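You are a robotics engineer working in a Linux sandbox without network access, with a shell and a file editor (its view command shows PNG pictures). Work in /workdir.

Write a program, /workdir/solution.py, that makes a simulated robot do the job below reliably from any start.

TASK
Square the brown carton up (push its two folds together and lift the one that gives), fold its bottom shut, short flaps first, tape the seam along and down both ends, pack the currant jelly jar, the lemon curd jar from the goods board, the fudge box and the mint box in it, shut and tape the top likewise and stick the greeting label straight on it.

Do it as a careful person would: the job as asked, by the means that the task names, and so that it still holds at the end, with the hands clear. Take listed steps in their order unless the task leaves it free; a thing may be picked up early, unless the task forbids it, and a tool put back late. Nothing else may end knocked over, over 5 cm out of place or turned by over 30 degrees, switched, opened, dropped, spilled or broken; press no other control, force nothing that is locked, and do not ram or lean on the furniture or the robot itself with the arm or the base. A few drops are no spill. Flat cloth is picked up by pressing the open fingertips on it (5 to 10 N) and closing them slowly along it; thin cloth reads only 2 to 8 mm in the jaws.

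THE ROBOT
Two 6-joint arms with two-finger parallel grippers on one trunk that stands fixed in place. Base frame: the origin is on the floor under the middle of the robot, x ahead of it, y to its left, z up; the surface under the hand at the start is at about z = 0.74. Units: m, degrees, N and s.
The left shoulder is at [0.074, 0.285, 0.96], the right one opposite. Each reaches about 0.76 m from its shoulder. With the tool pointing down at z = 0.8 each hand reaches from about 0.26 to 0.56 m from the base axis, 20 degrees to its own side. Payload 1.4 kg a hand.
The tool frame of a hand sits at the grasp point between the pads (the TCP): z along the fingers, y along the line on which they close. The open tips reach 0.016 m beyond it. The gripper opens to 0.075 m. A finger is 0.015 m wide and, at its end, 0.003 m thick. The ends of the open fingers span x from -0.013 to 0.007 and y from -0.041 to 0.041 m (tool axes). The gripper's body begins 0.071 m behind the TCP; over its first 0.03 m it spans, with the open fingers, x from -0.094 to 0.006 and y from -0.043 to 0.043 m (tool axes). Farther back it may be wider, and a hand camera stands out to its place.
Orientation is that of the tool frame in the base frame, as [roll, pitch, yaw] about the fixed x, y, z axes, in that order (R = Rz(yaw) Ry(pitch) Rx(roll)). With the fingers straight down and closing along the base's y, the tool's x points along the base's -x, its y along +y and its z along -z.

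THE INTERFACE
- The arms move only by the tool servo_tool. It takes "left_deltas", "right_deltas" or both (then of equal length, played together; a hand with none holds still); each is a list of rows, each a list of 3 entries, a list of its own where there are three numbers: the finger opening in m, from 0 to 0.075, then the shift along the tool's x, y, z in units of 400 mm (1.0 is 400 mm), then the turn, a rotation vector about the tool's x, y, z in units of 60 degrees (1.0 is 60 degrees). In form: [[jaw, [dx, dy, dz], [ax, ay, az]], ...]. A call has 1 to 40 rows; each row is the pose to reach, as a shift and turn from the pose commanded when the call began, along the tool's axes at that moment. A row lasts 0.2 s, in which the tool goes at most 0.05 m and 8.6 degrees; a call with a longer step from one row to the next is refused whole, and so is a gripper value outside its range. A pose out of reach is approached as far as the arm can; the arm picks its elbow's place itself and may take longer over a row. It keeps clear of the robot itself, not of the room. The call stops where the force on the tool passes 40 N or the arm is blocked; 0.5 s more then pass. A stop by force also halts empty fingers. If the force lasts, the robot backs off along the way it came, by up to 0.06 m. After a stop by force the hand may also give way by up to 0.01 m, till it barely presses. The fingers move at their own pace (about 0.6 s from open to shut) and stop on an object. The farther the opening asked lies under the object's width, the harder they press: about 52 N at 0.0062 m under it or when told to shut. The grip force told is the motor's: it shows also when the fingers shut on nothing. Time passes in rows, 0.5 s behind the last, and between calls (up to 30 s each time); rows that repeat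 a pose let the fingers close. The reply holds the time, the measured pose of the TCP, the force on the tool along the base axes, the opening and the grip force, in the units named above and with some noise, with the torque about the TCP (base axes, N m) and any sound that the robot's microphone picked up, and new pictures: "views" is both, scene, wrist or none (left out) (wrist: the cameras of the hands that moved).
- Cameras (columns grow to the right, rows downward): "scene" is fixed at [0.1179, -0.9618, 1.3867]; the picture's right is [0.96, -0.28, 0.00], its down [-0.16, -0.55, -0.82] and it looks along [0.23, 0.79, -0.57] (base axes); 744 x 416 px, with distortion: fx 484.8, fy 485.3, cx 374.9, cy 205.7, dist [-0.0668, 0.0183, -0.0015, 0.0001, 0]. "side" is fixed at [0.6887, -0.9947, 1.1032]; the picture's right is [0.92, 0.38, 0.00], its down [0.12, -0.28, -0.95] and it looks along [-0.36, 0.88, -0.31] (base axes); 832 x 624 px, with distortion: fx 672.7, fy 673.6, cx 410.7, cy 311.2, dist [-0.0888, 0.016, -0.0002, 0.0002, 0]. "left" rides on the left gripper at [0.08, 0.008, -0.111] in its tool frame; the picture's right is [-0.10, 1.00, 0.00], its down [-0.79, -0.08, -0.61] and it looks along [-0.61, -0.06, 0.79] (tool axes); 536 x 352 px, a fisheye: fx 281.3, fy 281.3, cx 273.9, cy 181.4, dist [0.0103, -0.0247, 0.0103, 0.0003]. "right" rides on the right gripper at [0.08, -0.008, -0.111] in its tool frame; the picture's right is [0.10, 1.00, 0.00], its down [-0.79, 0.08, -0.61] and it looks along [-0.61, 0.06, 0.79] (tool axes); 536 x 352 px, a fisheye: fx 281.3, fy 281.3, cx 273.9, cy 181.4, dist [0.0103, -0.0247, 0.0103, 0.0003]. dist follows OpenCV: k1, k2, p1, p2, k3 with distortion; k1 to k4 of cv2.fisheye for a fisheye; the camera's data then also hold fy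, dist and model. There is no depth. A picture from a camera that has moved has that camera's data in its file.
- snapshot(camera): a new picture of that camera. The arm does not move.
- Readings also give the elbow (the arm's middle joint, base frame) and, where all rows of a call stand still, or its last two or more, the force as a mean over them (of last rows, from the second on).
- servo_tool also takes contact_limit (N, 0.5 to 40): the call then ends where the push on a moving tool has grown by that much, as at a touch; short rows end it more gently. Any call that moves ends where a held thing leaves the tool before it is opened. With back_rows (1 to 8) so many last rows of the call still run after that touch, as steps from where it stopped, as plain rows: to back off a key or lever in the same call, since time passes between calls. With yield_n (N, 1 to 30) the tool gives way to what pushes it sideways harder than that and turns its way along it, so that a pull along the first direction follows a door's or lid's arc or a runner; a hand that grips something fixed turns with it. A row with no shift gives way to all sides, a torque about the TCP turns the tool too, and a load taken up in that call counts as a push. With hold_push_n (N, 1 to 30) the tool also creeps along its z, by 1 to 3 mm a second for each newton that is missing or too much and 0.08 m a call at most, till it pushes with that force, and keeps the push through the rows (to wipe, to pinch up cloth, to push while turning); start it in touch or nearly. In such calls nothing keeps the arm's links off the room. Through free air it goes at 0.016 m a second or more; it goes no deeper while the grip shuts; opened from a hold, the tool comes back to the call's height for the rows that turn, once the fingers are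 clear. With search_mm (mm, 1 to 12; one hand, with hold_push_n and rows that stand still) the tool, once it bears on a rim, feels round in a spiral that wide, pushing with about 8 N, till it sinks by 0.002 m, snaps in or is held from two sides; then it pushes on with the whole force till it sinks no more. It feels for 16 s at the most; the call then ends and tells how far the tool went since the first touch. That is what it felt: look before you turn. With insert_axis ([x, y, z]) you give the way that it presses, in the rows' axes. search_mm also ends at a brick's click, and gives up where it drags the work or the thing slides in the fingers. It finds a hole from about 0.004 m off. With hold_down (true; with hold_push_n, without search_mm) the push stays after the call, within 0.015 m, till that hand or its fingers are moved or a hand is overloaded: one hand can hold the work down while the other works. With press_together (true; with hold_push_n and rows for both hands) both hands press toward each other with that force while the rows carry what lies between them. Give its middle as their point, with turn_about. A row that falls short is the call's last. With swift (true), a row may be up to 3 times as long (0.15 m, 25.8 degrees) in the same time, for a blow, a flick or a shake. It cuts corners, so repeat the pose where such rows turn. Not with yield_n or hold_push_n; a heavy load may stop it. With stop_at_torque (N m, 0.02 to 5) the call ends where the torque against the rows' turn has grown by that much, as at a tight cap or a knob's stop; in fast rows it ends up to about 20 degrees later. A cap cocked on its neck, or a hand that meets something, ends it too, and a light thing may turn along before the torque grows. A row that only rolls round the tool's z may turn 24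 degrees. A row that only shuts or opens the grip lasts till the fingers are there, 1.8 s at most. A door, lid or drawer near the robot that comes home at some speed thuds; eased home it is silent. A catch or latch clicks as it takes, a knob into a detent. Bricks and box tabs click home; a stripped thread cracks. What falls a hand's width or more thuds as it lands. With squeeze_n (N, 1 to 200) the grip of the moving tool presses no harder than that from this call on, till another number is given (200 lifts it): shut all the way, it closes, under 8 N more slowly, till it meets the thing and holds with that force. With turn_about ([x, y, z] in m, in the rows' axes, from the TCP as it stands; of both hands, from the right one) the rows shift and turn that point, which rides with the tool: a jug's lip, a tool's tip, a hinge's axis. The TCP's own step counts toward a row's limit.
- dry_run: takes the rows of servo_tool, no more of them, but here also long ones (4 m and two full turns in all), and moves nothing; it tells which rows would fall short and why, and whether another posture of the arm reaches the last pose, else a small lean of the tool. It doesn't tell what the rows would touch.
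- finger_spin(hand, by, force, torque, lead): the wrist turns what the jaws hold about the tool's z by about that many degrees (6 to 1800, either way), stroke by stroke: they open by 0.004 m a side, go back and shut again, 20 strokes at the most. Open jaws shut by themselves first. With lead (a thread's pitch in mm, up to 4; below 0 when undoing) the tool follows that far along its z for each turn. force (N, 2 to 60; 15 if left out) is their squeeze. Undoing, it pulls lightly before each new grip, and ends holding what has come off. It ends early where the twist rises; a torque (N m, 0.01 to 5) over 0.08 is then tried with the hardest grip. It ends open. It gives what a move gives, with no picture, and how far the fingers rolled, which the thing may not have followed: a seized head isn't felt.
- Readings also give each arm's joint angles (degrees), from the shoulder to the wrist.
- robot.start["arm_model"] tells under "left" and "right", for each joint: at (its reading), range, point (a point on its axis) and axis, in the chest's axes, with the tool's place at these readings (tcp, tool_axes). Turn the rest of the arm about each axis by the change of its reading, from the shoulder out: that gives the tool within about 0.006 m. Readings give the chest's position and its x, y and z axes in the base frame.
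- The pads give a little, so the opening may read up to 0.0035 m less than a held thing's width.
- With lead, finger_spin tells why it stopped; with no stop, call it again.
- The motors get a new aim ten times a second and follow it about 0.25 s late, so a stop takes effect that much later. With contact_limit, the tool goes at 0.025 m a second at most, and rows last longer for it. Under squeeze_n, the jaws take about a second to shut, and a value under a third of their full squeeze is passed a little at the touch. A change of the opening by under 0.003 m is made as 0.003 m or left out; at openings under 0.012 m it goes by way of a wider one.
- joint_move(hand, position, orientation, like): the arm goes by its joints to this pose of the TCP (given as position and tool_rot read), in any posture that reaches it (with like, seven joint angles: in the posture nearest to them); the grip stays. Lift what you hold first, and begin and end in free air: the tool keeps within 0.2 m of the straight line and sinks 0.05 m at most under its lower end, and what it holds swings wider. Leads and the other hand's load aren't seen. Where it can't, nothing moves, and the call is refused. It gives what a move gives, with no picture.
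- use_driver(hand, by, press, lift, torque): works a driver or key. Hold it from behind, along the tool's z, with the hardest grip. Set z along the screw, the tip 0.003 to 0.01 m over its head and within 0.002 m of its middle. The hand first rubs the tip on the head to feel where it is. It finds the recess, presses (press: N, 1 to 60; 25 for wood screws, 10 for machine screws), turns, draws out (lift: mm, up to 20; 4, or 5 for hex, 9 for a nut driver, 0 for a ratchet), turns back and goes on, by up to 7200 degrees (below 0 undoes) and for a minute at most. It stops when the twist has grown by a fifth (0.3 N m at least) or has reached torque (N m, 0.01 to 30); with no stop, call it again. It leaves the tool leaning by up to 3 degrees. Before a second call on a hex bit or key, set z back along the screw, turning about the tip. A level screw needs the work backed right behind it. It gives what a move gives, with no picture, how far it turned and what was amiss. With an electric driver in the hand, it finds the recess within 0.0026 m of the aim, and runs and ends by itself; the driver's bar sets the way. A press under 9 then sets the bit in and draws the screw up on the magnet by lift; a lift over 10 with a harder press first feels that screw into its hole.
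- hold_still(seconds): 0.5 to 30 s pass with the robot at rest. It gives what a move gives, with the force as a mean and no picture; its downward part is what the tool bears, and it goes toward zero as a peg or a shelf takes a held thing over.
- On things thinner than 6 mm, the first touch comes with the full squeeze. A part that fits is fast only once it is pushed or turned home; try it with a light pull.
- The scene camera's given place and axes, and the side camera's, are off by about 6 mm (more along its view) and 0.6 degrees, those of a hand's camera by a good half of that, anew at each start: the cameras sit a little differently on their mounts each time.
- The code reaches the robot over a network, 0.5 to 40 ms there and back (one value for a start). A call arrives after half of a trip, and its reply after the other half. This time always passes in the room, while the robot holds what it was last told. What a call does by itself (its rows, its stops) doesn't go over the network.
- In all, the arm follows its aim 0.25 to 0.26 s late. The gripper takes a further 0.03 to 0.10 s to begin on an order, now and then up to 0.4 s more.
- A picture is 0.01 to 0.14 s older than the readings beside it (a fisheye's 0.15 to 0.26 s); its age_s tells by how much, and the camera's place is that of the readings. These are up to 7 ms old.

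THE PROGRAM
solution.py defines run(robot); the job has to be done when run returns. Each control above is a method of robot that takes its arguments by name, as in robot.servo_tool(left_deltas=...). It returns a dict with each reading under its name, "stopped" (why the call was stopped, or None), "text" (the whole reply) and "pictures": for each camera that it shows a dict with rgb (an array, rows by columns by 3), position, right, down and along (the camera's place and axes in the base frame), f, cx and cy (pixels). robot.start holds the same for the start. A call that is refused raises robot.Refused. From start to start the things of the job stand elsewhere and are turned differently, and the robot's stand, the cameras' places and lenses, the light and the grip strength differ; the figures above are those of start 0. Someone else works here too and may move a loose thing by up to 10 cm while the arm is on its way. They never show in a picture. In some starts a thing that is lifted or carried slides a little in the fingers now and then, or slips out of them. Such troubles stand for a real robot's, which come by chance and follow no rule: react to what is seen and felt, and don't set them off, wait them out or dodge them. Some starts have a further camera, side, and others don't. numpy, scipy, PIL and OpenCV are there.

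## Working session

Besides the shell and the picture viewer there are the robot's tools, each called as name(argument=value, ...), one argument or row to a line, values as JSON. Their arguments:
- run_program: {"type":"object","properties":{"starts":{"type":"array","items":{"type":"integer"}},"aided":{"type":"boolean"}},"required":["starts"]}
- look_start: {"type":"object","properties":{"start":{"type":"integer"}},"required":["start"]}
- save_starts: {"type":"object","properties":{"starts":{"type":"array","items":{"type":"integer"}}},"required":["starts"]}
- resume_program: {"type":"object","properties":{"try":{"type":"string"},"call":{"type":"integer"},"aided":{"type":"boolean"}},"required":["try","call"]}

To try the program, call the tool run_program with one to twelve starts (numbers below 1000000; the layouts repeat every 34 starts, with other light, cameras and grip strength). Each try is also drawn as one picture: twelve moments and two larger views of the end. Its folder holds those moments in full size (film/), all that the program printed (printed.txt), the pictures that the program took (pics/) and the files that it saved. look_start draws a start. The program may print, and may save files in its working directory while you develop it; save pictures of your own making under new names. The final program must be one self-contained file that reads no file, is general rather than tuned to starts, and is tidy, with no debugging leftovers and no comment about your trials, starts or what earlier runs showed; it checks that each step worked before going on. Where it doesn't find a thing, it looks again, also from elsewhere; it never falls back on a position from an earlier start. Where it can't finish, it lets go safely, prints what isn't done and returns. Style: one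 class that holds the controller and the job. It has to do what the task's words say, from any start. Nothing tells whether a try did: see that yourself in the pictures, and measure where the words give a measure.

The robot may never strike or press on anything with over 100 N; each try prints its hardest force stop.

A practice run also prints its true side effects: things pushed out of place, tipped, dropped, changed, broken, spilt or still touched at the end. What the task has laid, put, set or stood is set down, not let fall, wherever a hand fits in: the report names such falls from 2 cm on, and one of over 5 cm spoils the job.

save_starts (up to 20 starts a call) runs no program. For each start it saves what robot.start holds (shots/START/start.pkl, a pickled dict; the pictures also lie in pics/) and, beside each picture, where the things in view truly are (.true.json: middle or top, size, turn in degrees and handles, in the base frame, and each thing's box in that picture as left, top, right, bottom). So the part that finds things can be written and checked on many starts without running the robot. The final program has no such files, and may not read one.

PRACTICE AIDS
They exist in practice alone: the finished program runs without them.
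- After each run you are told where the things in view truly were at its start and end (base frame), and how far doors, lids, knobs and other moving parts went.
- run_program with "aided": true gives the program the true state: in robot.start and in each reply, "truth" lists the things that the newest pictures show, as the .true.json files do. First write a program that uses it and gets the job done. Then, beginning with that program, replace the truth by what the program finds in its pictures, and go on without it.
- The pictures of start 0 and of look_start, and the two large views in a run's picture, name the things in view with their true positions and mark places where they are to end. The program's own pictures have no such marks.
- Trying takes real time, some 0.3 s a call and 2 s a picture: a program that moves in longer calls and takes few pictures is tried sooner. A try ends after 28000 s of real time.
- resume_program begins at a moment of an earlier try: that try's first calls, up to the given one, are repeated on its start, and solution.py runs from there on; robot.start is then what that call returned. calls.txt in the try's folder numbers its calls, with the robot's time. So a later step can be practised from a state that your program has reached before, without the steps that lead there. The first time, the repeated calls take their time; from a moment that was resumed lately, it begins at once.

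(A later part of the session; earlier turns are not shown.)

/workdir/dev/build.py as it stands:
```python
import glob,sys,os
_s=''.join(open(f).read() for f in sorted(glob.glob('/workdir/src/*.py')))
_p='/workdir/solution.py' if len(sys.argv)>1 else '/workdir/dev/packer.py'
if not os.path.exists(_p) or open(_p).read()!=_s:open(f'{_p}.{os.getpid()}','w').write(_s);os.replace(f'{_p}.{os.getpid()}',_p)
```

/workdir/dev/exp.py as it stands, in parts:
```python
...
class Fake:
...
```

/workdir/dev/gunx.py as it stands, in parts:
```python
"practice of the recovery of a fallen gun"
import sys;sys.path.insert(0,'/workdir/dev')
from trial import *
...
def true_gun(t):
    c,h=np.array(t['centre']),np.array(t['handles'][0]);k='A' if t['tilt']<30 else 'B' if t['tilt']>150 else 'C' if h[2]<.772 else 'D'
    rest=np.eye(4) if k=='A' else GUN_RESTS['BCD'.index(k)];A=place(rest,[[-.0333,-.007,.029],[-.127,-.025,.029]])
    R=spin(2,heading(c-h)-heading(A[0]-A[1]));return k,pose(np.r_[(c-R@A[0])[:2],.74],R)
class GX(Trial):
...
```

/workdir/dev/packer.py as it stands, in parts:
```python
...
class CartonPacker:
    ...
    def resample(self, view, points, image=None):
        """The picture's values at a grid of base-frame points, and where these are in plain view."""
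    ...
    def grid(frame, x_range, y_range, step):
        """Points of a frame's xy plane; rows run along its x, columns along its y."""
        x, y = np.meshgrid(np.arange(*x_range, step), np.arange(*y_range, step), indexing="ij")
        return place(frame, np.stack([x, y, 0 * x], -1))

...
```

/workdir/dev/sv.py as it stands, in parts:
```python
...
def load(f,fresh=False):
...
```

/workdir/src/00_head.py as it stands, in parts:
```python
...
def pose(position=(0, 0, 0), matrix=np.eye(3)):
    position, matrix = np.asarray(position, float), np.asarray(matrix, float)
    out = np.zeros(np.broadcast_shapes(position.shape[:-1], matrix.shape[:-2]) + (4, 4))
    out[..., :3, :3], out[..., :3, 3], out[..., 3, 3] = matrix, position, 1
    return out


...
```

run_program(
  starts=[90,91,85,87],
  aided=true,
)

```text
start 90: the program ran to its end; ended at 131 s after 64 calls; force stops 0; side effects: none; picture: runs/097_start90/film.png
truly, at the start (base frame, m): brown carton middle [0.506, -0.133, 0.742], turned -83.0 degrees; currant jelly jar middle [0.474, 0.15, 0.784], turned 162.0 degrees; brown carton inside top [0.462, -0.139, 0.818], turned -83.0 degrees; lemon curd jar middle [0.389, 0.179, 0.784], turned 162.0 degrees; fudge box middle [0.504, 0.24, 0.769], turned 162.0 degrees; mint box middle [0.419, 0.269, 0.769], turned 162.0 degrees; greeting label middle [0.635, 0.167, 0.815], turned -111.0 degrees; goods board middle [0.446, 0.209, 0.744], turned 162.0 degrees; brown carton left bottom flap middle [0.418, -0.114, 0.748], turned to 0.0 degrees (shut 90.0, open 0.0); brown carton front bottom flap middle [0.418, -0.144, 0.742], turned to 0.0 degrees (shut 90.0, open 0.0); brown carton left wall middle [0.502, -0.103, 0.748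], turned to 2.0 degrees (shut 90.0, open 0.0); brown carton back bottom flap middle [0.438, -0.293, 0.751], turned to 0.0 degrees (shut 90.0, open 0.0); label feeder middle [0.659, 0.158, 0.777], turned -111.0 degrees; brown carton left top flap middle [0.587, -0.092, 0.748], turned to 0.0 degrees (shut 90.0, open 0.0); brown carton right bottom flap middle [0.445, -0.322, 0.744], turned to -0.0 degrees (shut 90.0, open 0.0); brown carton front top flap middle [0.594, -0.121, 0.742], turned to 0.0 degrees (shut 90.0, open 0.0)
truly, at the end (base frame, m): brown carton middle [0.503, -0.121, 0.742], turned -83.0 degrees; currant jelly jar middle [0.474, 0.15, 0.784], turned 162.0 degrees; brown carton inside top [0.459, -0.127, 0.818], turned -83.0 degrees; lemon curd jar middle [0.389, 0.179, 0.784], turned 162.0 degrees; fudge box middle [0.504, 0.24, 0.769], turned 162.0 degrees; mint box middle [0.419, 0.269, 0.769], turned 162.0 degrees; greeting label middle [0.635, 0.167, 0.815], turned -111.0 degrees; red tape gun middle [0.469, -0.585, 0.769], turned -137.0 degrees; brown carton right bottom flap middle [0.441, -0.311, 0.744], turned to -0.0 degrees (shut 90.0, open 0.0); brown carton right wall middle [0.526, -0.3, 0.744], turned to 2.0 degrees (shut 90.0, open 0.0); goods board middle [0.446, 0.209, 0.744], turned 162.0 degrees; brown carton back bottom flap middle [0.434, -0.281, 0.751], turned to 0.0 degrees (shut 90.0, open 0.0); brown carton back wall middle [0.522, -0.27, 0.751], turned to 178.0 degrees (shut 90.0, open 0.0); brown carton right top flap middle [0.61, -0.29, 0.744], turned to -0.0 degrees (shut 90.0, open 0.0); brown carton back top flap middle [0.61, -0.259, 0.751], turned to 0.0 degrees (shut 90.0, open 0.0)
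truly, parts that move: brown carton left bottom flap turns from 90 (shut) to 0 (open) degrees: 0 at the start, 0 to 0 on the way, 0 at the end; brown carton front bottom flap turns from 90 (shut) to 0 (open) degrees: 0 at the start, 0 to 0 on the way, 0 at the end; brown carton left wall turns from 90 (shut) to 0 (open) degrees: 2 at the start, 2 to 2 on the way, 2 at the end; brown carton back bottom flap turns from 90 (shut) to 0 (open) degrees: 0 at the start, 0 to 0 on the way, 0 at the end; brown carton left top flap turns from 90 (shut) to 0 (open) degrees: 0 at the start, 0 to 0 on the way, 0 at the end; brown carton right bottom flap turns from 90 (shut) to 0 (open) degrees: -0 at the start, -0 to -0 on the way, -0 at the end; brown carton front top flap turns from 90 (shut) to 0 (open) degrees: 0 at the start, 0 to 0 on the way, 0 at the end; brown carton right wall turns from 90 (shut) to 0 (open) degrees: 2 at the start, 2 to 2 on the way, 2 at the end
[29] 37s flat [513 -208 746] -82 err [-3 -0 -0] [-0 -0 1] shear 88/88 fit 0.00 
[32] 73s confirm A 1 fit 0.76 moved[1 -0]
[33] 75s grasp:1619 r[454 -499 758] e[-1 0 1] o4/1 r0 w49.8 
[34] 76s grasp:1621 r[457 -501 759] e[2 -1 2] o3/0 r1 w21.8 
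[36] 81s put_down:1973 r[262 -555 796] e[-0 0 -0] o16/4 r0 w21.8 
[37] 82s put_down:1974 r[263 -556 787] e[1 -2 1] o11/4 r1 w21.8 
[38] 83s put_down:1976 r[262 -556 760] e[0 -1 2] o11/4 r1 w21.8 
[39] 84s put_down:1978 r[262 -555 759] e[1 -0 2] o9/1 r1 w21.8 F[-0 0 4] q[0 1 0 -0 1 0] 
[41] 87s --- [84, 88]
[41] 87s plan A w0 at[440 -577 812] h-176 tilt84 g[-26 0 -97]+
[43] 94s confirm A 1 fit 1.01 moved[-4 -1]
[44] 96s grasp:1619 r[239 -566 754] e[0 1 -1] o5/1 r0 w49.8 
[45] 98s grasp:1621 r[238 -565 753] e[-0 1 -1] o4/1 r0 w21.8 
[47] 107s put_down:1973 r[541 -553 822] e[2 0 3] o14/2 r0 w21.8 
[48] 108s put_down:1974 r[541 -553 822] e[2 0 3] o14/2 r0 w21.8 
[49] 109s put_down:1976 r[542 -553 795] e[2 0 4] o13/2 r0 w21.8 
[50] 110s put_down:1978 r[536 -553 778] e[-3 1 -11] o5/2 r2 w21.8 F[-2 0 1] q[0 -0 -0 -1 0 -0] 
[55] 119s confirm A 1 fit 0.59 moved[6 -40]
[55] 119s views 1
[55] 119s found A [446 -618] 178 true A err [-3 -5] -45 [0.469, -0.585, 0.769] 0 [[0.526, -0.508, 0.769]]
[55] 119s --- right
[55] 119s --- ('drop', 0, 70)
[55] 119s TROUBLE ('drop', 0, 70) RuntimeError("a place is out of the right arm's reach") ['drop:38', 'take_gun:1919', 'reach_for:1254', 'go:659']
[64] 131s confirm A 1 fit 0.91 moved[1 -1]
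[64] 131s views 1
[64] 131s found A [447 -619] 176 true A err [-2 -6] -47 [0.469, -0.585, 0.769] 0 [[0.526, -0.508, 0.769]]

start 91: the program ran to its end; ended at 750 s after 205 calls; force stops 0; side effects: none; picture: runs/097_start91/film.png
truly, at the start (base frame, m): brown carton middle [0.502, -0.148, 0.742], turned -68.0 degrees; currant jelly jar middle [0.465, 0.045, 0.784], turned 105.0 degrees; brown carton inside top [0.46, -0.164, 0.818], turned -68.0 degrees; lemon curd jar middle [0.441, 0.132, 0.784], turned 105.0 degrees; fudge box middle [0.556, 0.07, 0.769], turned 105.0 degrees; mint box middle [0.533, 0.157, 0.769], turned 105.0 degrees; greeting label middle [0.695, 0.085, 0.815], turned -79.0 degrees; brown carton left bottom flap middle [0.411, -0.151, 0.748], turned to 0.0 degrees (shut 90.0, open 0.0); brown carton front bottom flap middle [0.419, -0.18, 0.742], turned to 0.0 degrees (shut 90.0, open 0.0); brown carton left wall middle [0.491, -0.12, 0.748], turned to 2.0 degrees (shut 90.0, open 0.0); brown carton back bottom flap middle [0.474, -0.32, 0.751], turned to 0.0 degrees (shut 90.0, open 0.0); brown carton right bottom flap middle [0.489, -0.346, 0.744], turned to -0.0 degrees (shut 90.0, open 0.0); brown carton left top flap middle [0.57, -0.089, 0.748], turned to 0.0 degrees (shut 90.0, open 0.0); brown carton back wall middle [0.557, -0.287, 0.751], turned to 178.0 degrees (shut 90.0, open 0.0); brown carton front top flap middle [0.584, -0.115, 0.742], turned to 0.0 degrees (shut 90.0, open 0.0); brown carton right wall middle [0.568, -0.315, 0.744], turned to 2.0 degrees (shut 90.0, open 0.0)
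truly, at the end (base frame, m): brown carton middle [0.502, -0.147, 0.742], turned -68.0 degrees; currant jelly jar middle [0.465, 0.045, 0.784], turned 105.0 degrees; brown carton inside top [0.46, -0.164, 0.818], turned -68.0 degrees; lemon curd jar middle [0.441, 0.132, 0.784], turned 105.0 degrees; fudge box middle [0.556, 0.07, 0.769], turned 105.0 degrees; mint box middle [0.533, 0.157, 0.769], turned 105.0 degrees; greeting label middle [0.695, 0.085, 0.815], turned -79.0 degrees; red tape gun middle [0.408, -0.465, 0.769], turned 159.0 degrees; brown carton right bottom flap middle [0.489, -0.346, 0.744], turned to 0.1 degrees (shut 90.0, open 0.0); brown carton back bottom flap middle [0.474, -0.319, 0.751], turned to 0.3 degrees (shut 90.0, open 0.0); brown carton right wall middle [0.568, -0.315, 0.744], turned to 2.0 degrees (shut 90.0, open 0.0); brown carton back wall middle [0.557, -0.287, 0.751], turned to 178.0 degrees (shut 90.0, open 0.0); brown carton front bottom flap middle [0.419, -0.18, 0.742], turned to 0.1 degrees (shut 90.0, open 0.0); brown carton back top flap middle [0.639, -0.254, 0.751], turned to 0.1 degrees (shut 90.0, open 0.0); brown carton left bottom flap middle [0.412, -0.151, 0.748], turned to 0.1 degrees (shut 90.0, open 0.0); brown carton left wall middle [0.491, -0.119, 0.748], turned to 2.0 degrees (shut 90.0, open 0.0)
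truly, parts that move: brown carton left bottom flap turns from 90 (shut) to 0 (open) degrees: 0 at the start, 0 to 0.1 on the way, 0.1 at the end; brown carton front bottom flap turns from 90 (shut) to 0 (open) degrees: 0 at the start, 0 to 0.1 on the way, 0.1 at the end; brown carton left wall turns from 90 (shut) to 0 (open) degrees: 2 at the start, 2 to 2 on the way, 2 at the end; brown carton back bottom flap turns from 90 (shut) to 0 (open) degrees: 0 at the start, 0 to 0.3 on the way, 0.3 at the end; brown carton right bottom flap turns from 90 (shut) to 0 (open) degrees: -0 at the start, -0 to 0.1 on the way, 0.1 at the end; brown carton left top flap turns from 90 (shut) to 0 (open) degrees: 0 at the start, 0 to 0.2 on the way, 0.2 at the end; brown carton back wall turns from 90 (shut) to 0 (open) degrees: 178 at the start, 178 to 178 on the way, 178 at the end; brown carton front top flap turns from 90 (shut) to 0 (open) degrees: 0 at the start, -0.1 to 0 on the way, -0 at the end
sp:1619 r[419 -546 756] e[1 -1 2] o8/1 r0 w50.4 
[128] 431s grasp:1621 r[418 -545 755] e[-0 0 1] o7/1 r0 w22.0 
[130] 439s put_down:1973 r[607 -508 854] e[2 0 5] o14/2 r0 w22.0 
[131] 440s put_down:1974 r[607 -508 854] e[2 0 5] o14/2 r0 w22.0 
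[133] 444s put_down:1976 r[606 -508 825] e[1 0 4] o19/2 r0 w22.0 
[134] 445s put_down:1978 r[605 -508 820] e[0 0 1] o9/1 r0 w22.0 F[-1 0 3] q[-0 1 -0 1 -0 0] 
[139] 451s confirm A 1 fit 0.07 NO
[141] 453s confirm A 2 fit 0.07 NO
[143] 466s confirm A 3 fit 0.05 NO
[145] 476s confirm A 4 fit 0.07 NO
[147] 490s confirm A 5 fit 0.06 NO
[149] 504s confirm A 6 fit 0.08 NO
[151] 521s confirm A 7 fit 0.06 NO
[151] 521s LOCATE FAILED the tape gun is not found again
[151] 521s views 7
[151] 521s found A [497 -517] -150 true D err [-18 10] -37 [0.528, -0.496, 0.791] 90 [[0.564, -0.409, 0.778]]
[151] 521s USING TRUTH
[151] 521s plan D w8 at[366 -527 761] h163 tilt60 g[-26 0 -97]+
[155] 542s confirm D 1 fit 0.50 NO
[158] 545s confirm D 1 fit 0.40 NO
[160] 547s confirm D 2 fit 0.42 NO
[162] 556s confirm D 3 fit 0.42 NO
[164] 567s confirm D 4 fit 0.45 NO
[166] 578s confirm D 5 fit 0.43 NO
[168] 593s confirm D 6 fit 0.46 NO
[170] 609s confirm D 7 fit 0.44 NO
[170] 609s LOCATE FAILED the tape gun is not found again
[170] 609s views 7
[170] 609s found D [515 -527] -112 true D err [0 0] 0 [0.528, -0.496, 0.791] 90 [[0.564, -0.409, 0.778]]
[170] 609s plan D w8 at[366 -527 761] h163 tilt60 g[-26 0 -97]+
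[174] 635s confirm D 1 fit 0.53 NO
[177] 638s confirm D 1 fit 0.41 NO
[179] 640s confirm D 2 fit 0.44 NO
[181] 649s confirm D 3 fit 0.43 NO
[183] 658s confirm D 4 fit 0.46 NO
[185] 670s confirm D 5 fit 0.43 NO
[187] 686s confirm D 6 fit 0.46 NO
[189] 705s confirm D 7 fit 0.44 NO
[189] 705s LOCATE FAILED the tape gun is not found again
[189] 705s views 7
[189] 705s found D [515 -527] -112 true D err [0 0] 0 [0.528, -0.496, 0.791] 90 [[0.564, -0.409, 0.778]]
[193] 732s grasp:1619 r[554 -433 771] e[-0 -1 3] o8/1 r0 w49.7 
[195] 736s grasp:1621 r[557 -432 773] e[3 -1 5] o4/0 r1 w33.8 
[197] 741s put_down:1973 r[469 -532 820] e[-2 1 -5] o26/4 r1 w33.8 
[198] 742s put_down:1974 r[471 -532 805] e[-0 1 0] o15/5 r1 w33.8 
[199] 744s put_down:1976 r[470 -532 778] e[-1 1 1] o14/5 r0 w33.8 
[200] 745s put_down:1978 r[471 -533 777] e[-1 1 2] o11/1 r0 w33.8 F[-2 -0 2] q[0 1 0 -1 -1 1] 
[205] 750s confirm A 1 fit 1.09 moved[-16 10]
[205] 750s views 1
[205] 750s found A [367 -458] 160 true A err [-8 2] 1 [0.408, -0.465, 0.769] 0 [[0.502, -0.482, 0.769]]

start 85: the program ran to its end; ended at 155 s after 81 calls; force stops 0; side effects: none; picture: runs/097_start85/film.png
truly, at the start (base frame, m): brown carton middle [0.399, -0.242, 0.742], turned -120.0 degrees; currant jelly jar middle [0.366, -0.009, 0.784], turned 118.0 degrees; brown carton inside top [0.36, -0.22, 0.818], turned -120.0 degrees; lemon curd jar middle [0.323, 0.07, 0.784], turned 118.0 degrees; fudge box middle [0.449, 0.036, 0.769], turned 118.0 degrees; mint box middle [0.407, 0.115, 0.769], turned 118.0 degrees; greeting label middle [0.587, 0.047, 0.815], turned -89.0 degrees; brown carton left bottom flap middle [0.34, -0.174, 0.748], turned to 0.0 degrees (shut 90.0, open 0.0); brown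 carton front bottom flap middle [0.322, -0.199, 0.742], turned to 0.0 degrees (shut 90.0, open 0.0); brown carton back bottom flap middle [0.248, -0.329, 0.751], turned to 0.0 degrees (shut 90.0, open 0.0); brown carton left wall middle [0.414, -0.216, 0.748], turned to 2.0 degrees (shut 90.0, open 0.0); brown carton back wall middle [0.325, -0.373, 0.751], turned to 178.0 degrees (shut 90.0, open 0.0); brown carton right bottom flap middle [0.236, -0.357, 0.744], turned to -0.0 degrees (shut 90.0, open 0.0); brown carton right wall middle [0.31, -0.399, 0.744], turned to 2.0 degrees (shut 90.0, open 0.0); brown carton left top flap middle [0.488, -0.258, 0.748], turned to 0.0 degrees (shut 90.0, open 0.0); brown carton front top flap middle [0.476, -0.286, 0.742], turned to 0.0 degrees (shut 90.0, open 0.0)
truly, at the end (base frame, m): brown carton middle [0.399, -0.242, 0.742], turned -120.0 degrees; currant jelly jar middle [0.366, -0.009, 0.784], turned 118.0 degrees; brown carton inside top [0.36, -0.22, 0.818], turned -120.0 degrees; lemon curd jar middle [0.323, 0.07, 0.784], turned 118.0 degrees; fudge box middle [0.449, 0.036, 0.769], turned 118.0 degrees; mint box middle [0.407, 0.115, 0.769], turned 118.0 degrees; greeting label middle [0.587, 0.047, 0.815], turned -89.0 degrees; red tape gun middle [0.479, -0.629, 0.769], turned -131.0 degrees; brown carton right top flap middle [0.384, -0.441, 0.744], turned to -0.0 degrees (shut 90.0, open 0.0); brown carton back top flap middle [0.402, -0.417, 0.751], turned to 0.0 degrees (shut 90.0, open 0.0); brown carton right wall middle [0.31, -0.399, 0.744], turned to 2.0 degrees (shut 90.0, open 0.0); brown carton back wall middle [0.325, -0.373, 0.751], turned to 178.0 degrees (shut 90.0, open 0.0); brown carton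 front top flap middle [0.476, -0.286, 0.742], turned to 0.0 degrees (shut 90.0, open 0.0); brown carton left top flap middle [0.488, -0.258, 0.748], turned to 0.0 degrees (shut 90.0, open 0.0); brown carton right bottom flap middle [0.236, -0.357, 0.744], turned to -0.0 degrees (shut 90.0, open 0.0); brown carton back bottom flap middle [0.248, -0.329, 0.751], turned to 0.0 degrees (shut 90.0, open 0.0)
truly, parts that move: brown carton left bottom flap turns from 90 (shut) to 0 (open) degrees: 0 at the start, 0 to 0 on the way, 0 at the end; brown carton front bottom flap turns from 90 (shut) to 0 (open) degrees: 0 at the start, 0 to 0 on the way, 0 at the end; brown carton back bottom flap turns from 90 (shut) to 0 (open) degrees: 0 at the start, 0 to 0 on the way, 0 at the end; brown carton left wall turns from 90 (shut) to 0 (open) degrees: 2 at the start, 2 to 2 on the way, 2 at the end; brown carton back wall turns from 90 (shut) to 0 (open) degrees: 178 at the start, 178 to 178 on the way, 178 at the end; brown carton right bottom flap turns from 90 (shut) to 0 (open) degrees: -0 at the start, -0 to -0 on the way, -0 at the end; brown carton right wall turns from 90 (shut) to 0 (open) degrees: 2 at the start, 2 to 2 on the way, 2 at the end; brown carton left top flap turns from 90 (shut) to 0 (open) degrees: 0 at the start, 0 to 0 on the way, 0 at the end
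[29] 36s flat [367 -303 746] -119 err [5 4 -0] [-0 0 0] shear 88/88 fit 0.00 
[33] 74s confirm A 1 fit 0.84 moved[4 -3]
[34] 76s grasp:1619 r[475 -603 760] e[2 -2 3] o4/0 r0 w50.0 
[36] 80s grasp:1621 r[475 -603 759] e[2 -1 2] o1/0 r1 w21.7 
[38] 84s put_down:1973 r[252 -650 796] e[1 -1 -0] o18/4 r0 w21.7 
[39] 85s put_down:1974 r[252 -653 791] e[1 -4 5] o12/4 r2 w21.7 
[41] 89s put_down:1976 r[253 -651 762] e[2 -3 3] o11/3 r1 w21.7 
[42] 90s put_down:1978 r[252 -649 759] e[1 -1 2] o11/2 r1 w21.7 F[0 -1 3] q[-0 1 0 -0 1 0] 
[44] 92s --- [86, 90]
[44] 92s plan A w-1 at[440 -647 813] h-162 tilt86 g[-5 0 -100]+
[46] 99s confirm A 1 fit 0.94 moved[-7 -0]
[48] 102s grasp:1619 r[226 -655 754] e[-0 1 0] o6/1 r0 w49.8 
[49] 103s grasp:1621 r[225 -655 754] e[-1 -0 -0] o5/1 r0 w21.7 
[51] 115s put_down:1973 r[528 -602 823] e[-0 1 4] o12/2 r0 w21.7 
[52] 116s put_down:1974 r[528 -602 823] e[-0 1 4] o12/2 r0 w21.7 
[54] 119s put_down:1976 r[529 -603 797] e[1 -0 6] o14/2 r0 w21.7 
[55] 120s put_down:1978 r[526 -601 778] e[-2 2 -11] o3/2 r3 w21.7 F[-2 -0 2] q[-0 0 -0 -2 -0 0] 
[60] 129s confirm A 1 fit 0.74 moved[33 -16]
[60] 129s views 1
[60] 129s found A [473 -663] -160 true A err [6 -2] -24 [0.486, -0.633, 0.769] 0 [[0.54, -0.555, 0.769]]
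[60] 129s --- [50, 60, 70]
[60] 129s plan A w9 at[360 -647 808] h171 tilt70 g[-26 39 -88]+
[63] 134s confirm A 1 fit 0.53 NO
[66] 136s confirm A 1 fit 0.92 moved[1 0]
[66] 136s views 1
[66] 136s found A [473 -663] -162 true A err [6 -1] -27 [0.486, -0.633, 0.769] 0 [[0.54, -0.555, 0.769]]
[66] 136s plan A w9 at[360 -647 808] h171 tilt70 g[-26 39 -88]+
[69] 140s confirm A 1 fit 0.53 NO
[72] 142s confirm A 1 fit 0.90 moved[-1 0]
[72] 142s views 1
[72] 142s found A [472 -663] -163 true A err [5 -1] -27 [0.486, -0.633, 0.769] 0 [[0.54, -0.555, 0.769]]
[75] 148s grasp:1619 r[571 -618 769] e[8 -4 13] o16/2 r2 w49.8 
[81] 155s confirm A 1 fit 0.82 moved[-3 2]
[81] 155s views 1
[81] 155s found A [469 -660] -158 true A err [7 -2] -27 [0.479, -0.629, 0.769] 0 [[0.527, -0.547, 0.769]]
[81] 155s --- right

start 87: the program ran to its end; ended at 396 s after 130 calls; force stops 0; side effects: none; picture: runs/097_start87/film.png
truly, at the start (base frame, m): brown carton middle [0.402, -0.176, 0.742], turned -106.0 degrees; currant jelly jar middle [0.423, 0.147, 0.784], turned -76.0 degrees; brown carton inside top [0.359, -0.164, 0.818], turned -106.0 degrees; lemon curd jar middle [0.446, 0.06, 0.784], turned -76.0 degrees; fudge box middle [0.331, 0.123, 0.769], turned -76.0 degrees; mint box middle [0.354, 0.036, 0.769], turned -76.0 degrees; greeting label middle [0.629, 0.114, 0.815], turned -91.0 degrees; brown carton left bottom flap middle [0.328, -0.125, 0.748], turned to 0.0 degrees (shut 90.0, open 0.0); brown carton front bottom flap middle [0.317, -0.153, 0.742], turned to 0.0 degrees (shut 90.0, open 0.0); brown carton left wall middle [0.41, -0.147, 0.748], turned to 2.0 degrees (shut 90.0, open 0.0); brown carton back bottom flap middle [0.276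, -0.297, 0.751], turned to 0.0 degrees (shut 90.0, open 0.0); brown carton back wall middle [0.362, -0.321, 0.751], turned to 178.0 degrees (shut 90.0, open 0.0); brown carton left top flap middle [0.492, -0.17, 0.748], turned to 0.0 degrees (shut 90.0, open 0.0); brown carton right bottom flap middle [0.272, -0.327, 0.744], turned to -0.0 degrees (shut 90.0, open 0.0); brown carton front top flap middle [0.488, -0.2, 0.742], turned to 0.0 degrees (shut 90.0, open 0.0); brown carton right wall middle [0.354, -0.35, 0.744], turned to 2.0 degrees (shut 90.0, open 0.0)
truly, at the end (base frame, m): brown carton middle [0.403, -0.176, 0.742], turned -106.0 degrees; currant jelly jar middle [0.423, 0.147, 0.784], turned -76.0 degrees; brown carton inside top [0.36, -0.164, 0.818], turned -106.0 degrees; lemon curd jar middle [0.446, 0.06, 0.784], turned -76.0 degrees; fudge box middle [0.331, 0.123, 0.769], turned -76.0 degrees; mint box middle [0.354, 0.036, 0.769], turned -76.0 degrees; greeting label middle [0.629, 0.114, 0.815], turned -91.0 degrees; red tape gun middle [0.375, -0.502, 0.769], turned -176.0 degrees; brown carton right wall middle [0.354, -0.349, 0.744], turned to 2.0 degrees (shut 90.0, open 0.0); brown carton right top flap middle [0.436, -0.372, 0.744], turned to 0.1 degrees (shut 90.0, open 0.0); brown carton back wall middle [0.362, -0.32, 0.751], turned to 178.0 degrees (shut 90.0, open 0.0); brown carton right bottom flap middle [0.272, -0.326, 0.744], turned to 0.2 degrees (shut 90.0, open 0.0); brown carton back top flap middle [0.448, -0.344, 0.751], turned to 0.3 degrees (shut 90.0, open 0.0); brown carton back bottom flap middle [0.277, -0.296, 0.751], turned to 0.1 degrees (shut 90.0, open 0.0); goods board middle [0.389, 0.092, 0.744],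 turned -76.0 degrees
truly, parts that move: brown carton left bottom flap turns from 90 (shut) to 0 (open) degrees: 0 at the start, 0 to 0.1 on the way, 0.1 at the end; brown carton front bottom flap turns from 90 (shut) to 0 (open) degrees: 0 at the start, 0 to 0 on the way, 0 at the end; brown carton left wall turns from 90 (shut) to 0 (open) degrees: 2 at the start, 2 to 2 on the way, 2 at the end; brown carton back bottom flap turns from 90 (shut) to 0 (open) degrees: 0 at the start, 0 to 0.1 on the way, 0.1 at the end; brown carton back wall turns from 90 (shut) to 0 (open) degrees: 178 at the start, 178 to 178 on the way, 178 at the end; brown carton left top flap turns from 90 (shut) to 0 (open) degrees: 0 at the start, 0 to 0.1 on the way, 0.1 at the end; brown carton right bottom flap turns from 90 (shut) to 0 (open) degrees: -0 at the start, -0 to 0.2 on the way, 0.2 at the end; brown carton front top flap turns from 90 (shut) to 0 (open) degrees: 0 at the start, 0 to 0.1 on the way, 0.1 at the end
[29] 36s flat [386 -249 746] -106 err [4 -0 -0] [-0 0 -0] shear 88/88 fit 0.00 
[33] 74s confirm A 1 fit 0.86 moved[4 -0]
[34] 76s grasp:1619 r[511 -540 761] e[1 -1 4] o4/0 r1 w49.9 
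[36] 79s grasp:1621 r[513 -539 760] e[2 -1 3] o0/0 r0 w21.8 
[38] 84s put_down:1973 r[261 -583 794] e[-0 1 -3] o19/4 r1 w21.8 
[39] 84s put_down:1974 r[262 -586 789] e[1 -2 2] o11/4 r1 w21.8 
[40] 86s put_down:1976 r[262 -585 760] e[0 -1 1] o12/4 r0 w21.8 
[41] 87s put_down:1978 r[263 -586 760] e[2 -1 3] o11/1 r1 w21.8 F[-0 2 6] q[-0 1 1 -0 1 -0] 
[43] 90s --- ('drop', 0, -20)
[46] 98s confirm A 1 fit 1.06 moved[-5 -1]
[47] 100s grasp:1619 r[251 -588 756] e[-1 -0 2] o7/1 r0 w49.9 
[48] 101s grasp:1621 r[251 -589 755] e[-1 -1 0] o6/1 r0 w21.8 
[64] 129s recover(2) [388 -250 746] -105 err [6 -1 -1] [-2 1 0] shear 88/88 fit 0.44 
[77] 193s views 6
[77] 193s found C [407 -426] 101 true D err [4 4] -1 [0.41, -0.463, 0.795] 91 [[0.428, -0.554, 0.774]]
[77] 193s USING TRUTH
[77] 193s plan D w7 at[363 -571 761] h178 tilt60 g[17 0 -98]+
[81] 216s confirm D 1 fit 0.41 NO
[96] 277s views 7
[96] 277s found C [409 -427] 100 true D err [5 3] -1 [0.41, -0.463, 0.795] 91 [[0.428, -0.554, 0.774]]
[96] 277s USING TRUTH
[96] 277s plan D w7 at[363 -571 761] h178 tilt60 g[17 0 -98]+
[99] 296s confirm D 1 fit 0.57 NO
[114] 355s views 7
[114] 355s found C [408 -427] 100 true D err [5 3] -1 [0.41, -0.463, 0.795] 91 [[0.428, -0.554, 0.774]]
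[114] 355s USING TRUTH
[117] 377s grasp:1619 r[422 -527 769] e[0 -2 1] o8/1 r0 w50.2 
[118] 378s grasp:1621 r[423 -526 768] e[0 -1 0] o6/1 r0 w33.9 
[120] 384s put_down:1973 r[462 -550 830] e[0 0 4] o17/7 r0 w33.9 
[121] 385s put_down:1974 r[461 -549 808] e[0 1 4] o18/7 r0 w33.9 
[122] 387s put_down:1976 r[461 -548 778] e[-0 1 2] o20/6 r0 w33.9 
[123] 388s put_down:1978 r[463 -549 773] e[2 1 -2] o7/1 r0 w33.9 F[0 0 2] q[-0 1 0 0 -0 -0] 
[130] 396s views 2
[130] 396s found A [343 -515] -175 true A err [1 -4] 2 [0.375, -0.502, 0.769] 0 [[0.467, -0.478, 0.769]]
```

```bash
cd /workdir; ls runs/097_start91/gun*.pkl runs/097_start87/gun*.pkl; grep -v "grasp\|put_down\|^\[[0-9]*\] [0-9]*s [a-z_]*:[0-9]" runs/097_start91/log.txt | head -60; OMP_NUM_THREADS=1 python3 dev/t_gun.py 097_start91/gun151 097_start87/gun77
```

```text
runs/097_start87/gun114.pkl
runs/097_start87/gun130.pkl
runs/097_start87/gun77.pkl
runs/097_start87/gun96.pkl
runs/097_start91/gun106.pkl
runs/097_start91/gun124.pkl
runs/097_start91/gun151.pkl
runs/097_start91/gun170.pkl
runs/097_start91/gun189.pkl
runs/097_start91/gun205.pkl
runs/097_start91/gun59.pkl
runs/097_start91/gun87.pkl
[29] 36s flat [526 -214 746] -68 err [-3 3 -0] [-0 0 1] shear 88/88 fit 0.00 
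[29] 36s real 144 cpu 42 CK s0
[33] 74s confirm A 1 fit 0.89 moved[3 -0]
[42] 87s real 192 cpu 43 CK parked
[42] 87s --- [-78, -84]
[42] 87s plan A w11 at[526 -527 792] h54 tilt-78 g[57 0 -82]+
[44] 94s confirm A 1 fit 1.10 moved[-6 1]
[57] 115s confirm A 1 fit 0.22 NO
[59] 117s confirm A 2 fit 0.11 NO
[59] 117s views 2
[59] 117s found D [472 -533] 54 true D err [-1 5] 0 [0.453, -0.565, 0.789] 90 [[0.397, -0.64, 0.772]]
[59] 117s --- [-50, -60, -70]
[59] 117s plan D w8 at[526 -527 761] h34 tilt-60 g[37 0 -93]-
[62] 131s confirm D 1 fit 0.59 moved[-1 1]
[75] 152s confirm A 1 fit 0.35 NO
[77] 154s confirm A 2 fit 0.36 NO
[79] 167s confirm A 3 fit 0.34 NO
[81] 177s confirm A 4 fit 0.33 NO
[83] 192s confirm A 5 fit 0.33 NO
[85] 210s confirm A 6 fit 0.33 NO
[87] 225s confirm A 7 fit 0.32 NO
[87] 225s LOCATE FAILED the tape gun is not found again
[87] 225s views 7
[87] 225s found A [508 -500] 52 true B err [10 -16] 0 [0.472, -0.506, 0.767] 176 [[0.401, -0.568, 0.761]]
[87] 225s USING TRUTH
[87] 225s --- right
[87] 225s plan B w11 at[526 -567 793] h-150 tilt84 g[-5 0 -100]+
[91] 248s confirm B 1 fit 0.50 NO
[94] 250s confirm B 1 fit 0.49 NO
[96] 253s confirm B 2 fit 0.53 NO
[98] 261s confirm B 3 fit 0.56 NO
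[100] 272s confirm B 4 fit 0.51 NO
[102] 285s confirm B 5 fit 0.52 NO
[104] 298s confirm B 6 fit 0.50 NO
[106] 314s confirm B 7 fit 0.49 NO
[106] 314s LOCATE FAILED the tape gun is not found again
[106] 314s views 7
[106] 314s found B [498 -484] 52 true B err [0 0] 0 [0.472, -0.506, 0.767] 176 [[0.401, -0.568, 0.761]]
[106] 314s plan B w11 at[526 -567 793] h-150 tilt84 g[-5 0 -100]+
[109] 339s confirm B 1 fit 0.44 NO
[112] 342s confirm B 1 fit 0.49 NO
[114] 344s confirm B 2 fit 0.52 NO
[116] 352s confirm B 3 fit 0.54 NO
[118] 362s confirm B 4 fit 0.49 NO
[120] 375s confirm B 5 fit 0.50 NO
[122] 387s confirm B 6 fit 0.49 NO
[124] 404s confirm B 7 fit 0.46 NO
[124] 404s LOCATE FAILED the tape gun is not found again
[124] 404s views 7
[124] 404s found B [498 -484] 52 true B err [0 0] 0 [0.472, -0.506, 0.767] 176 [[0.401, -0.568, 0.761]]
[139] 451s confirm A 1 fit 0.07 NO
[141] 453s confirm A 2 fit 0.07 NO
[143] 466s confirm A 3 fit 0.05 NO
[145] 476s confirm A 4 fit 0.07 NO
[147] 490s confirm A 5 fit 0.06 NO
[149] 504s confirm A 6 fit 0.08 NO
[151] 521s confirm A 7 fit 0.06 NO
[151] 521s LOCATE FAILED the tape gun is not found again
[151] 521s views 7
[151] 521s found A [497 -517] -150 true D err [-18 10] -37 [0.528, -0.496, 0.791] 90 [[0.564, -0.409, 0.778]]
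097_start91/gun151 D [515 -527] -112 last [497 -517] [0.528, -0.496, 0.791] [[0.564, -0.409, 0.778]]
  | 2 | A n0 rank[] [] 1.3s | B n1 rank[0] [11] 1.2s | C n4 rank[0] [25 8 12] 1.4s | D n1 rank[0] [28] 1.3s | TRUE 0.50 hue[86 86 80]
  | 3 | A n0 rank[] [] 1.2s | B n2 rank[0] [11 16] 1.3s | C n2 rank[0] [28 21] 1.4s | D n2 rank[0] [51 11] 1.3s | TRUE 0.51 hue[90 90 88]
  | 4 | A n0 rank[] [] 1.4s | B n2 rank[1] [18 10] 1.4s | C n2 rank[1] [17 27] 1.6s | D n2 rank[1] [12 53] 1.5s | TRUE 0.53 hue[92 92 91]
  | 5 | A n0 rank[] [] 1.6s | B n3 rank[0] [9 10 16] 1.6s | C n2 rank[0] [25 13] 1.8s | D n2 rank[0] [48 12] 1.8s | TRUE 0.49 hue[93 93 93]
097_start87/gun77 D [403 -430] 101 last [427 -473] [0.41, -0.463, 0.795] [[0.428, -0.554, 0.774]]
  | 2 | A n1 rank[] [23] 1.3s | B n1 rank[] [17] 1.1s | C n3 rank[0] [40 40 13] 1.1s | D n3 rank[0] [40 40 14] 1.0s | TRUE 0.41 hue[86 86 86]
  | 3 | A n1 rank[] [22] 1.2s | B n0 rank[] [] 1.1s | C n5 rank[] [10 16 8] 1.6s | D n4 rank[] [-12 6 8] 1.6s | TRUE 0.55 hue[90 90 90]
  | 4 | A n0 rank[] [] 1.6s | B n1 rank[] [7] 1.7s | C n4 rank[2] [7 16 54] 1.8s | D n3 rank[1] [9 49 7] 1.8s | TRUE 0.49 hue[77 92 87]
  | 5 | A n2 rank[] [8 8] 1.8s | B n1 rank[] [10] 1.7s | C n2 rank[] [7 16] 1.7s | D n1 rank[] [10] 1.8s | TRUE 0.54 hue[81 94 90]
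```

View /workdir/tmp/o.png

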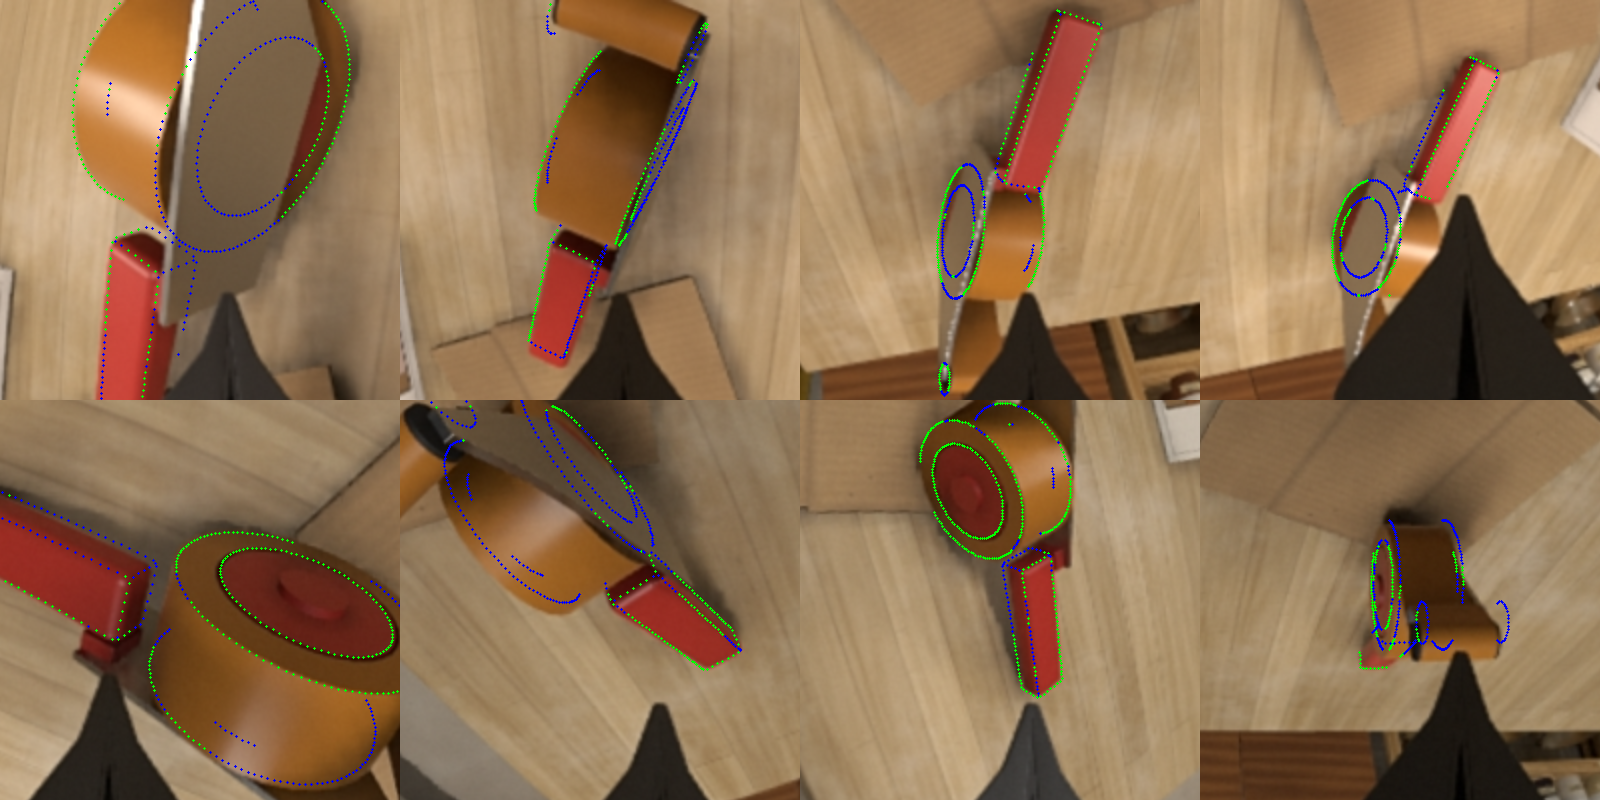

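```bash
cd /workdir; cat > dev/t_plate.py <<'EOF'
import sys;sys.path.insert(0,'/workdir/dev')
from gunx import *
from exp import Fake
b=GX(Fake(3))
d=pickle.load(open('/workdir/runs/097_start91/gun106.pkl','rb'));k,T=true_gun(d['t']);V=d['V'];ims=[]
for v in V[:6]:
    g=b.grid(T@pose([0,0,.055]),(-.2,.15),(-.075,.1),.0007)
    im,seen=b.resample(v,g);im=np.ascontiguousarray(np.swapaxes(im,0,1)[::-1]).astype(np.uint8)
    for x in np.arange(-.2,.15,.05):
        for y in np.arange(-.05,.1,.05):cv2.circle(im,(int((x+.2)/.0007),int((.1-y)/.0007)),2,(0,0,255),-1)
    ims.append(im)
cv2.imwrite('/workdir/tmp/o.png',np.vstack([np.hstack(ims[:3]),np.hstack(ims[3:])])[...,::-1])
EOF
OMP_NUM_THREADS=1 python3 dev/t_plate.py; grep -n "def grid" -A8 src/*.py; ls runs/096_start*/gun*.pkl runs/097_start*/gun*.pkl; grep -n "is_plain" src/*.py
```

```text
src/30_cam.py:83:    def grid(frame, x_range, y_range, step):
src/30_cam.py-84-        """Points of a frame's xy plane; rows run along its x, columns along its y."""
src/30_cam.py-85-        x, y = np.meshgrid(np.arange(*x_range, step), np.arange(*y_range, step), indexing="ij")
src/30_cam.py-86-        return place(frame, np.stack([x, y, 0 * x], -1))
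src/30_cam.py-87-
runs/096_start85/gun101.pkl
runs/096_start85/gun118.pkl
runs/096_start85/gun135.pkl
runs/096_start85/gun153.pkl
runs/096_start85/gun169.pkl
runs/096_start85/gun80.pkl
runs/096_start90/gun56.pkl
runs/096_start90/gun72.pkl
runs/096_start91/gun105.pkl
runs/096_start91/gun63.pkl
runs/096_start91/gun78.pkl
runs/097_start85/gun60.pkl
runs/097_start85/gun66.pkl
runs/097_start85/gun72.pkl
runs/097_start85/gun81.pkl
runs/097_start87/gun114.pkl
runs/097_start87/gun130.pkl
runs/097_start87/gun77.pkl
runs/097_start87/gun96.pkl
runs/097_start90/gun55.pkl
runs/097_start90/gun64.pkl
runs/097_start91/gun106.pkl
runs/097_start91/gun124.pkl
runs/097_start91/gun151.pkl
runs/097_start91/gun170.pkl
runs/097_start91/gun189.pkl
runs/097_start91/gun205.pkl
runs/097_start91/gun59.pkl
runs/097_start91/gun87.pkl
src/55_scene.py:59:    def is_plain(self, name):
src/55_scene.py:66:        return frame if fit - 0.25 * self.is_plain(name) > LIKELY else None
src/55_scene.py:75:                found.append((at, fit - 0.25 * self.is_plain(name), shape))
```

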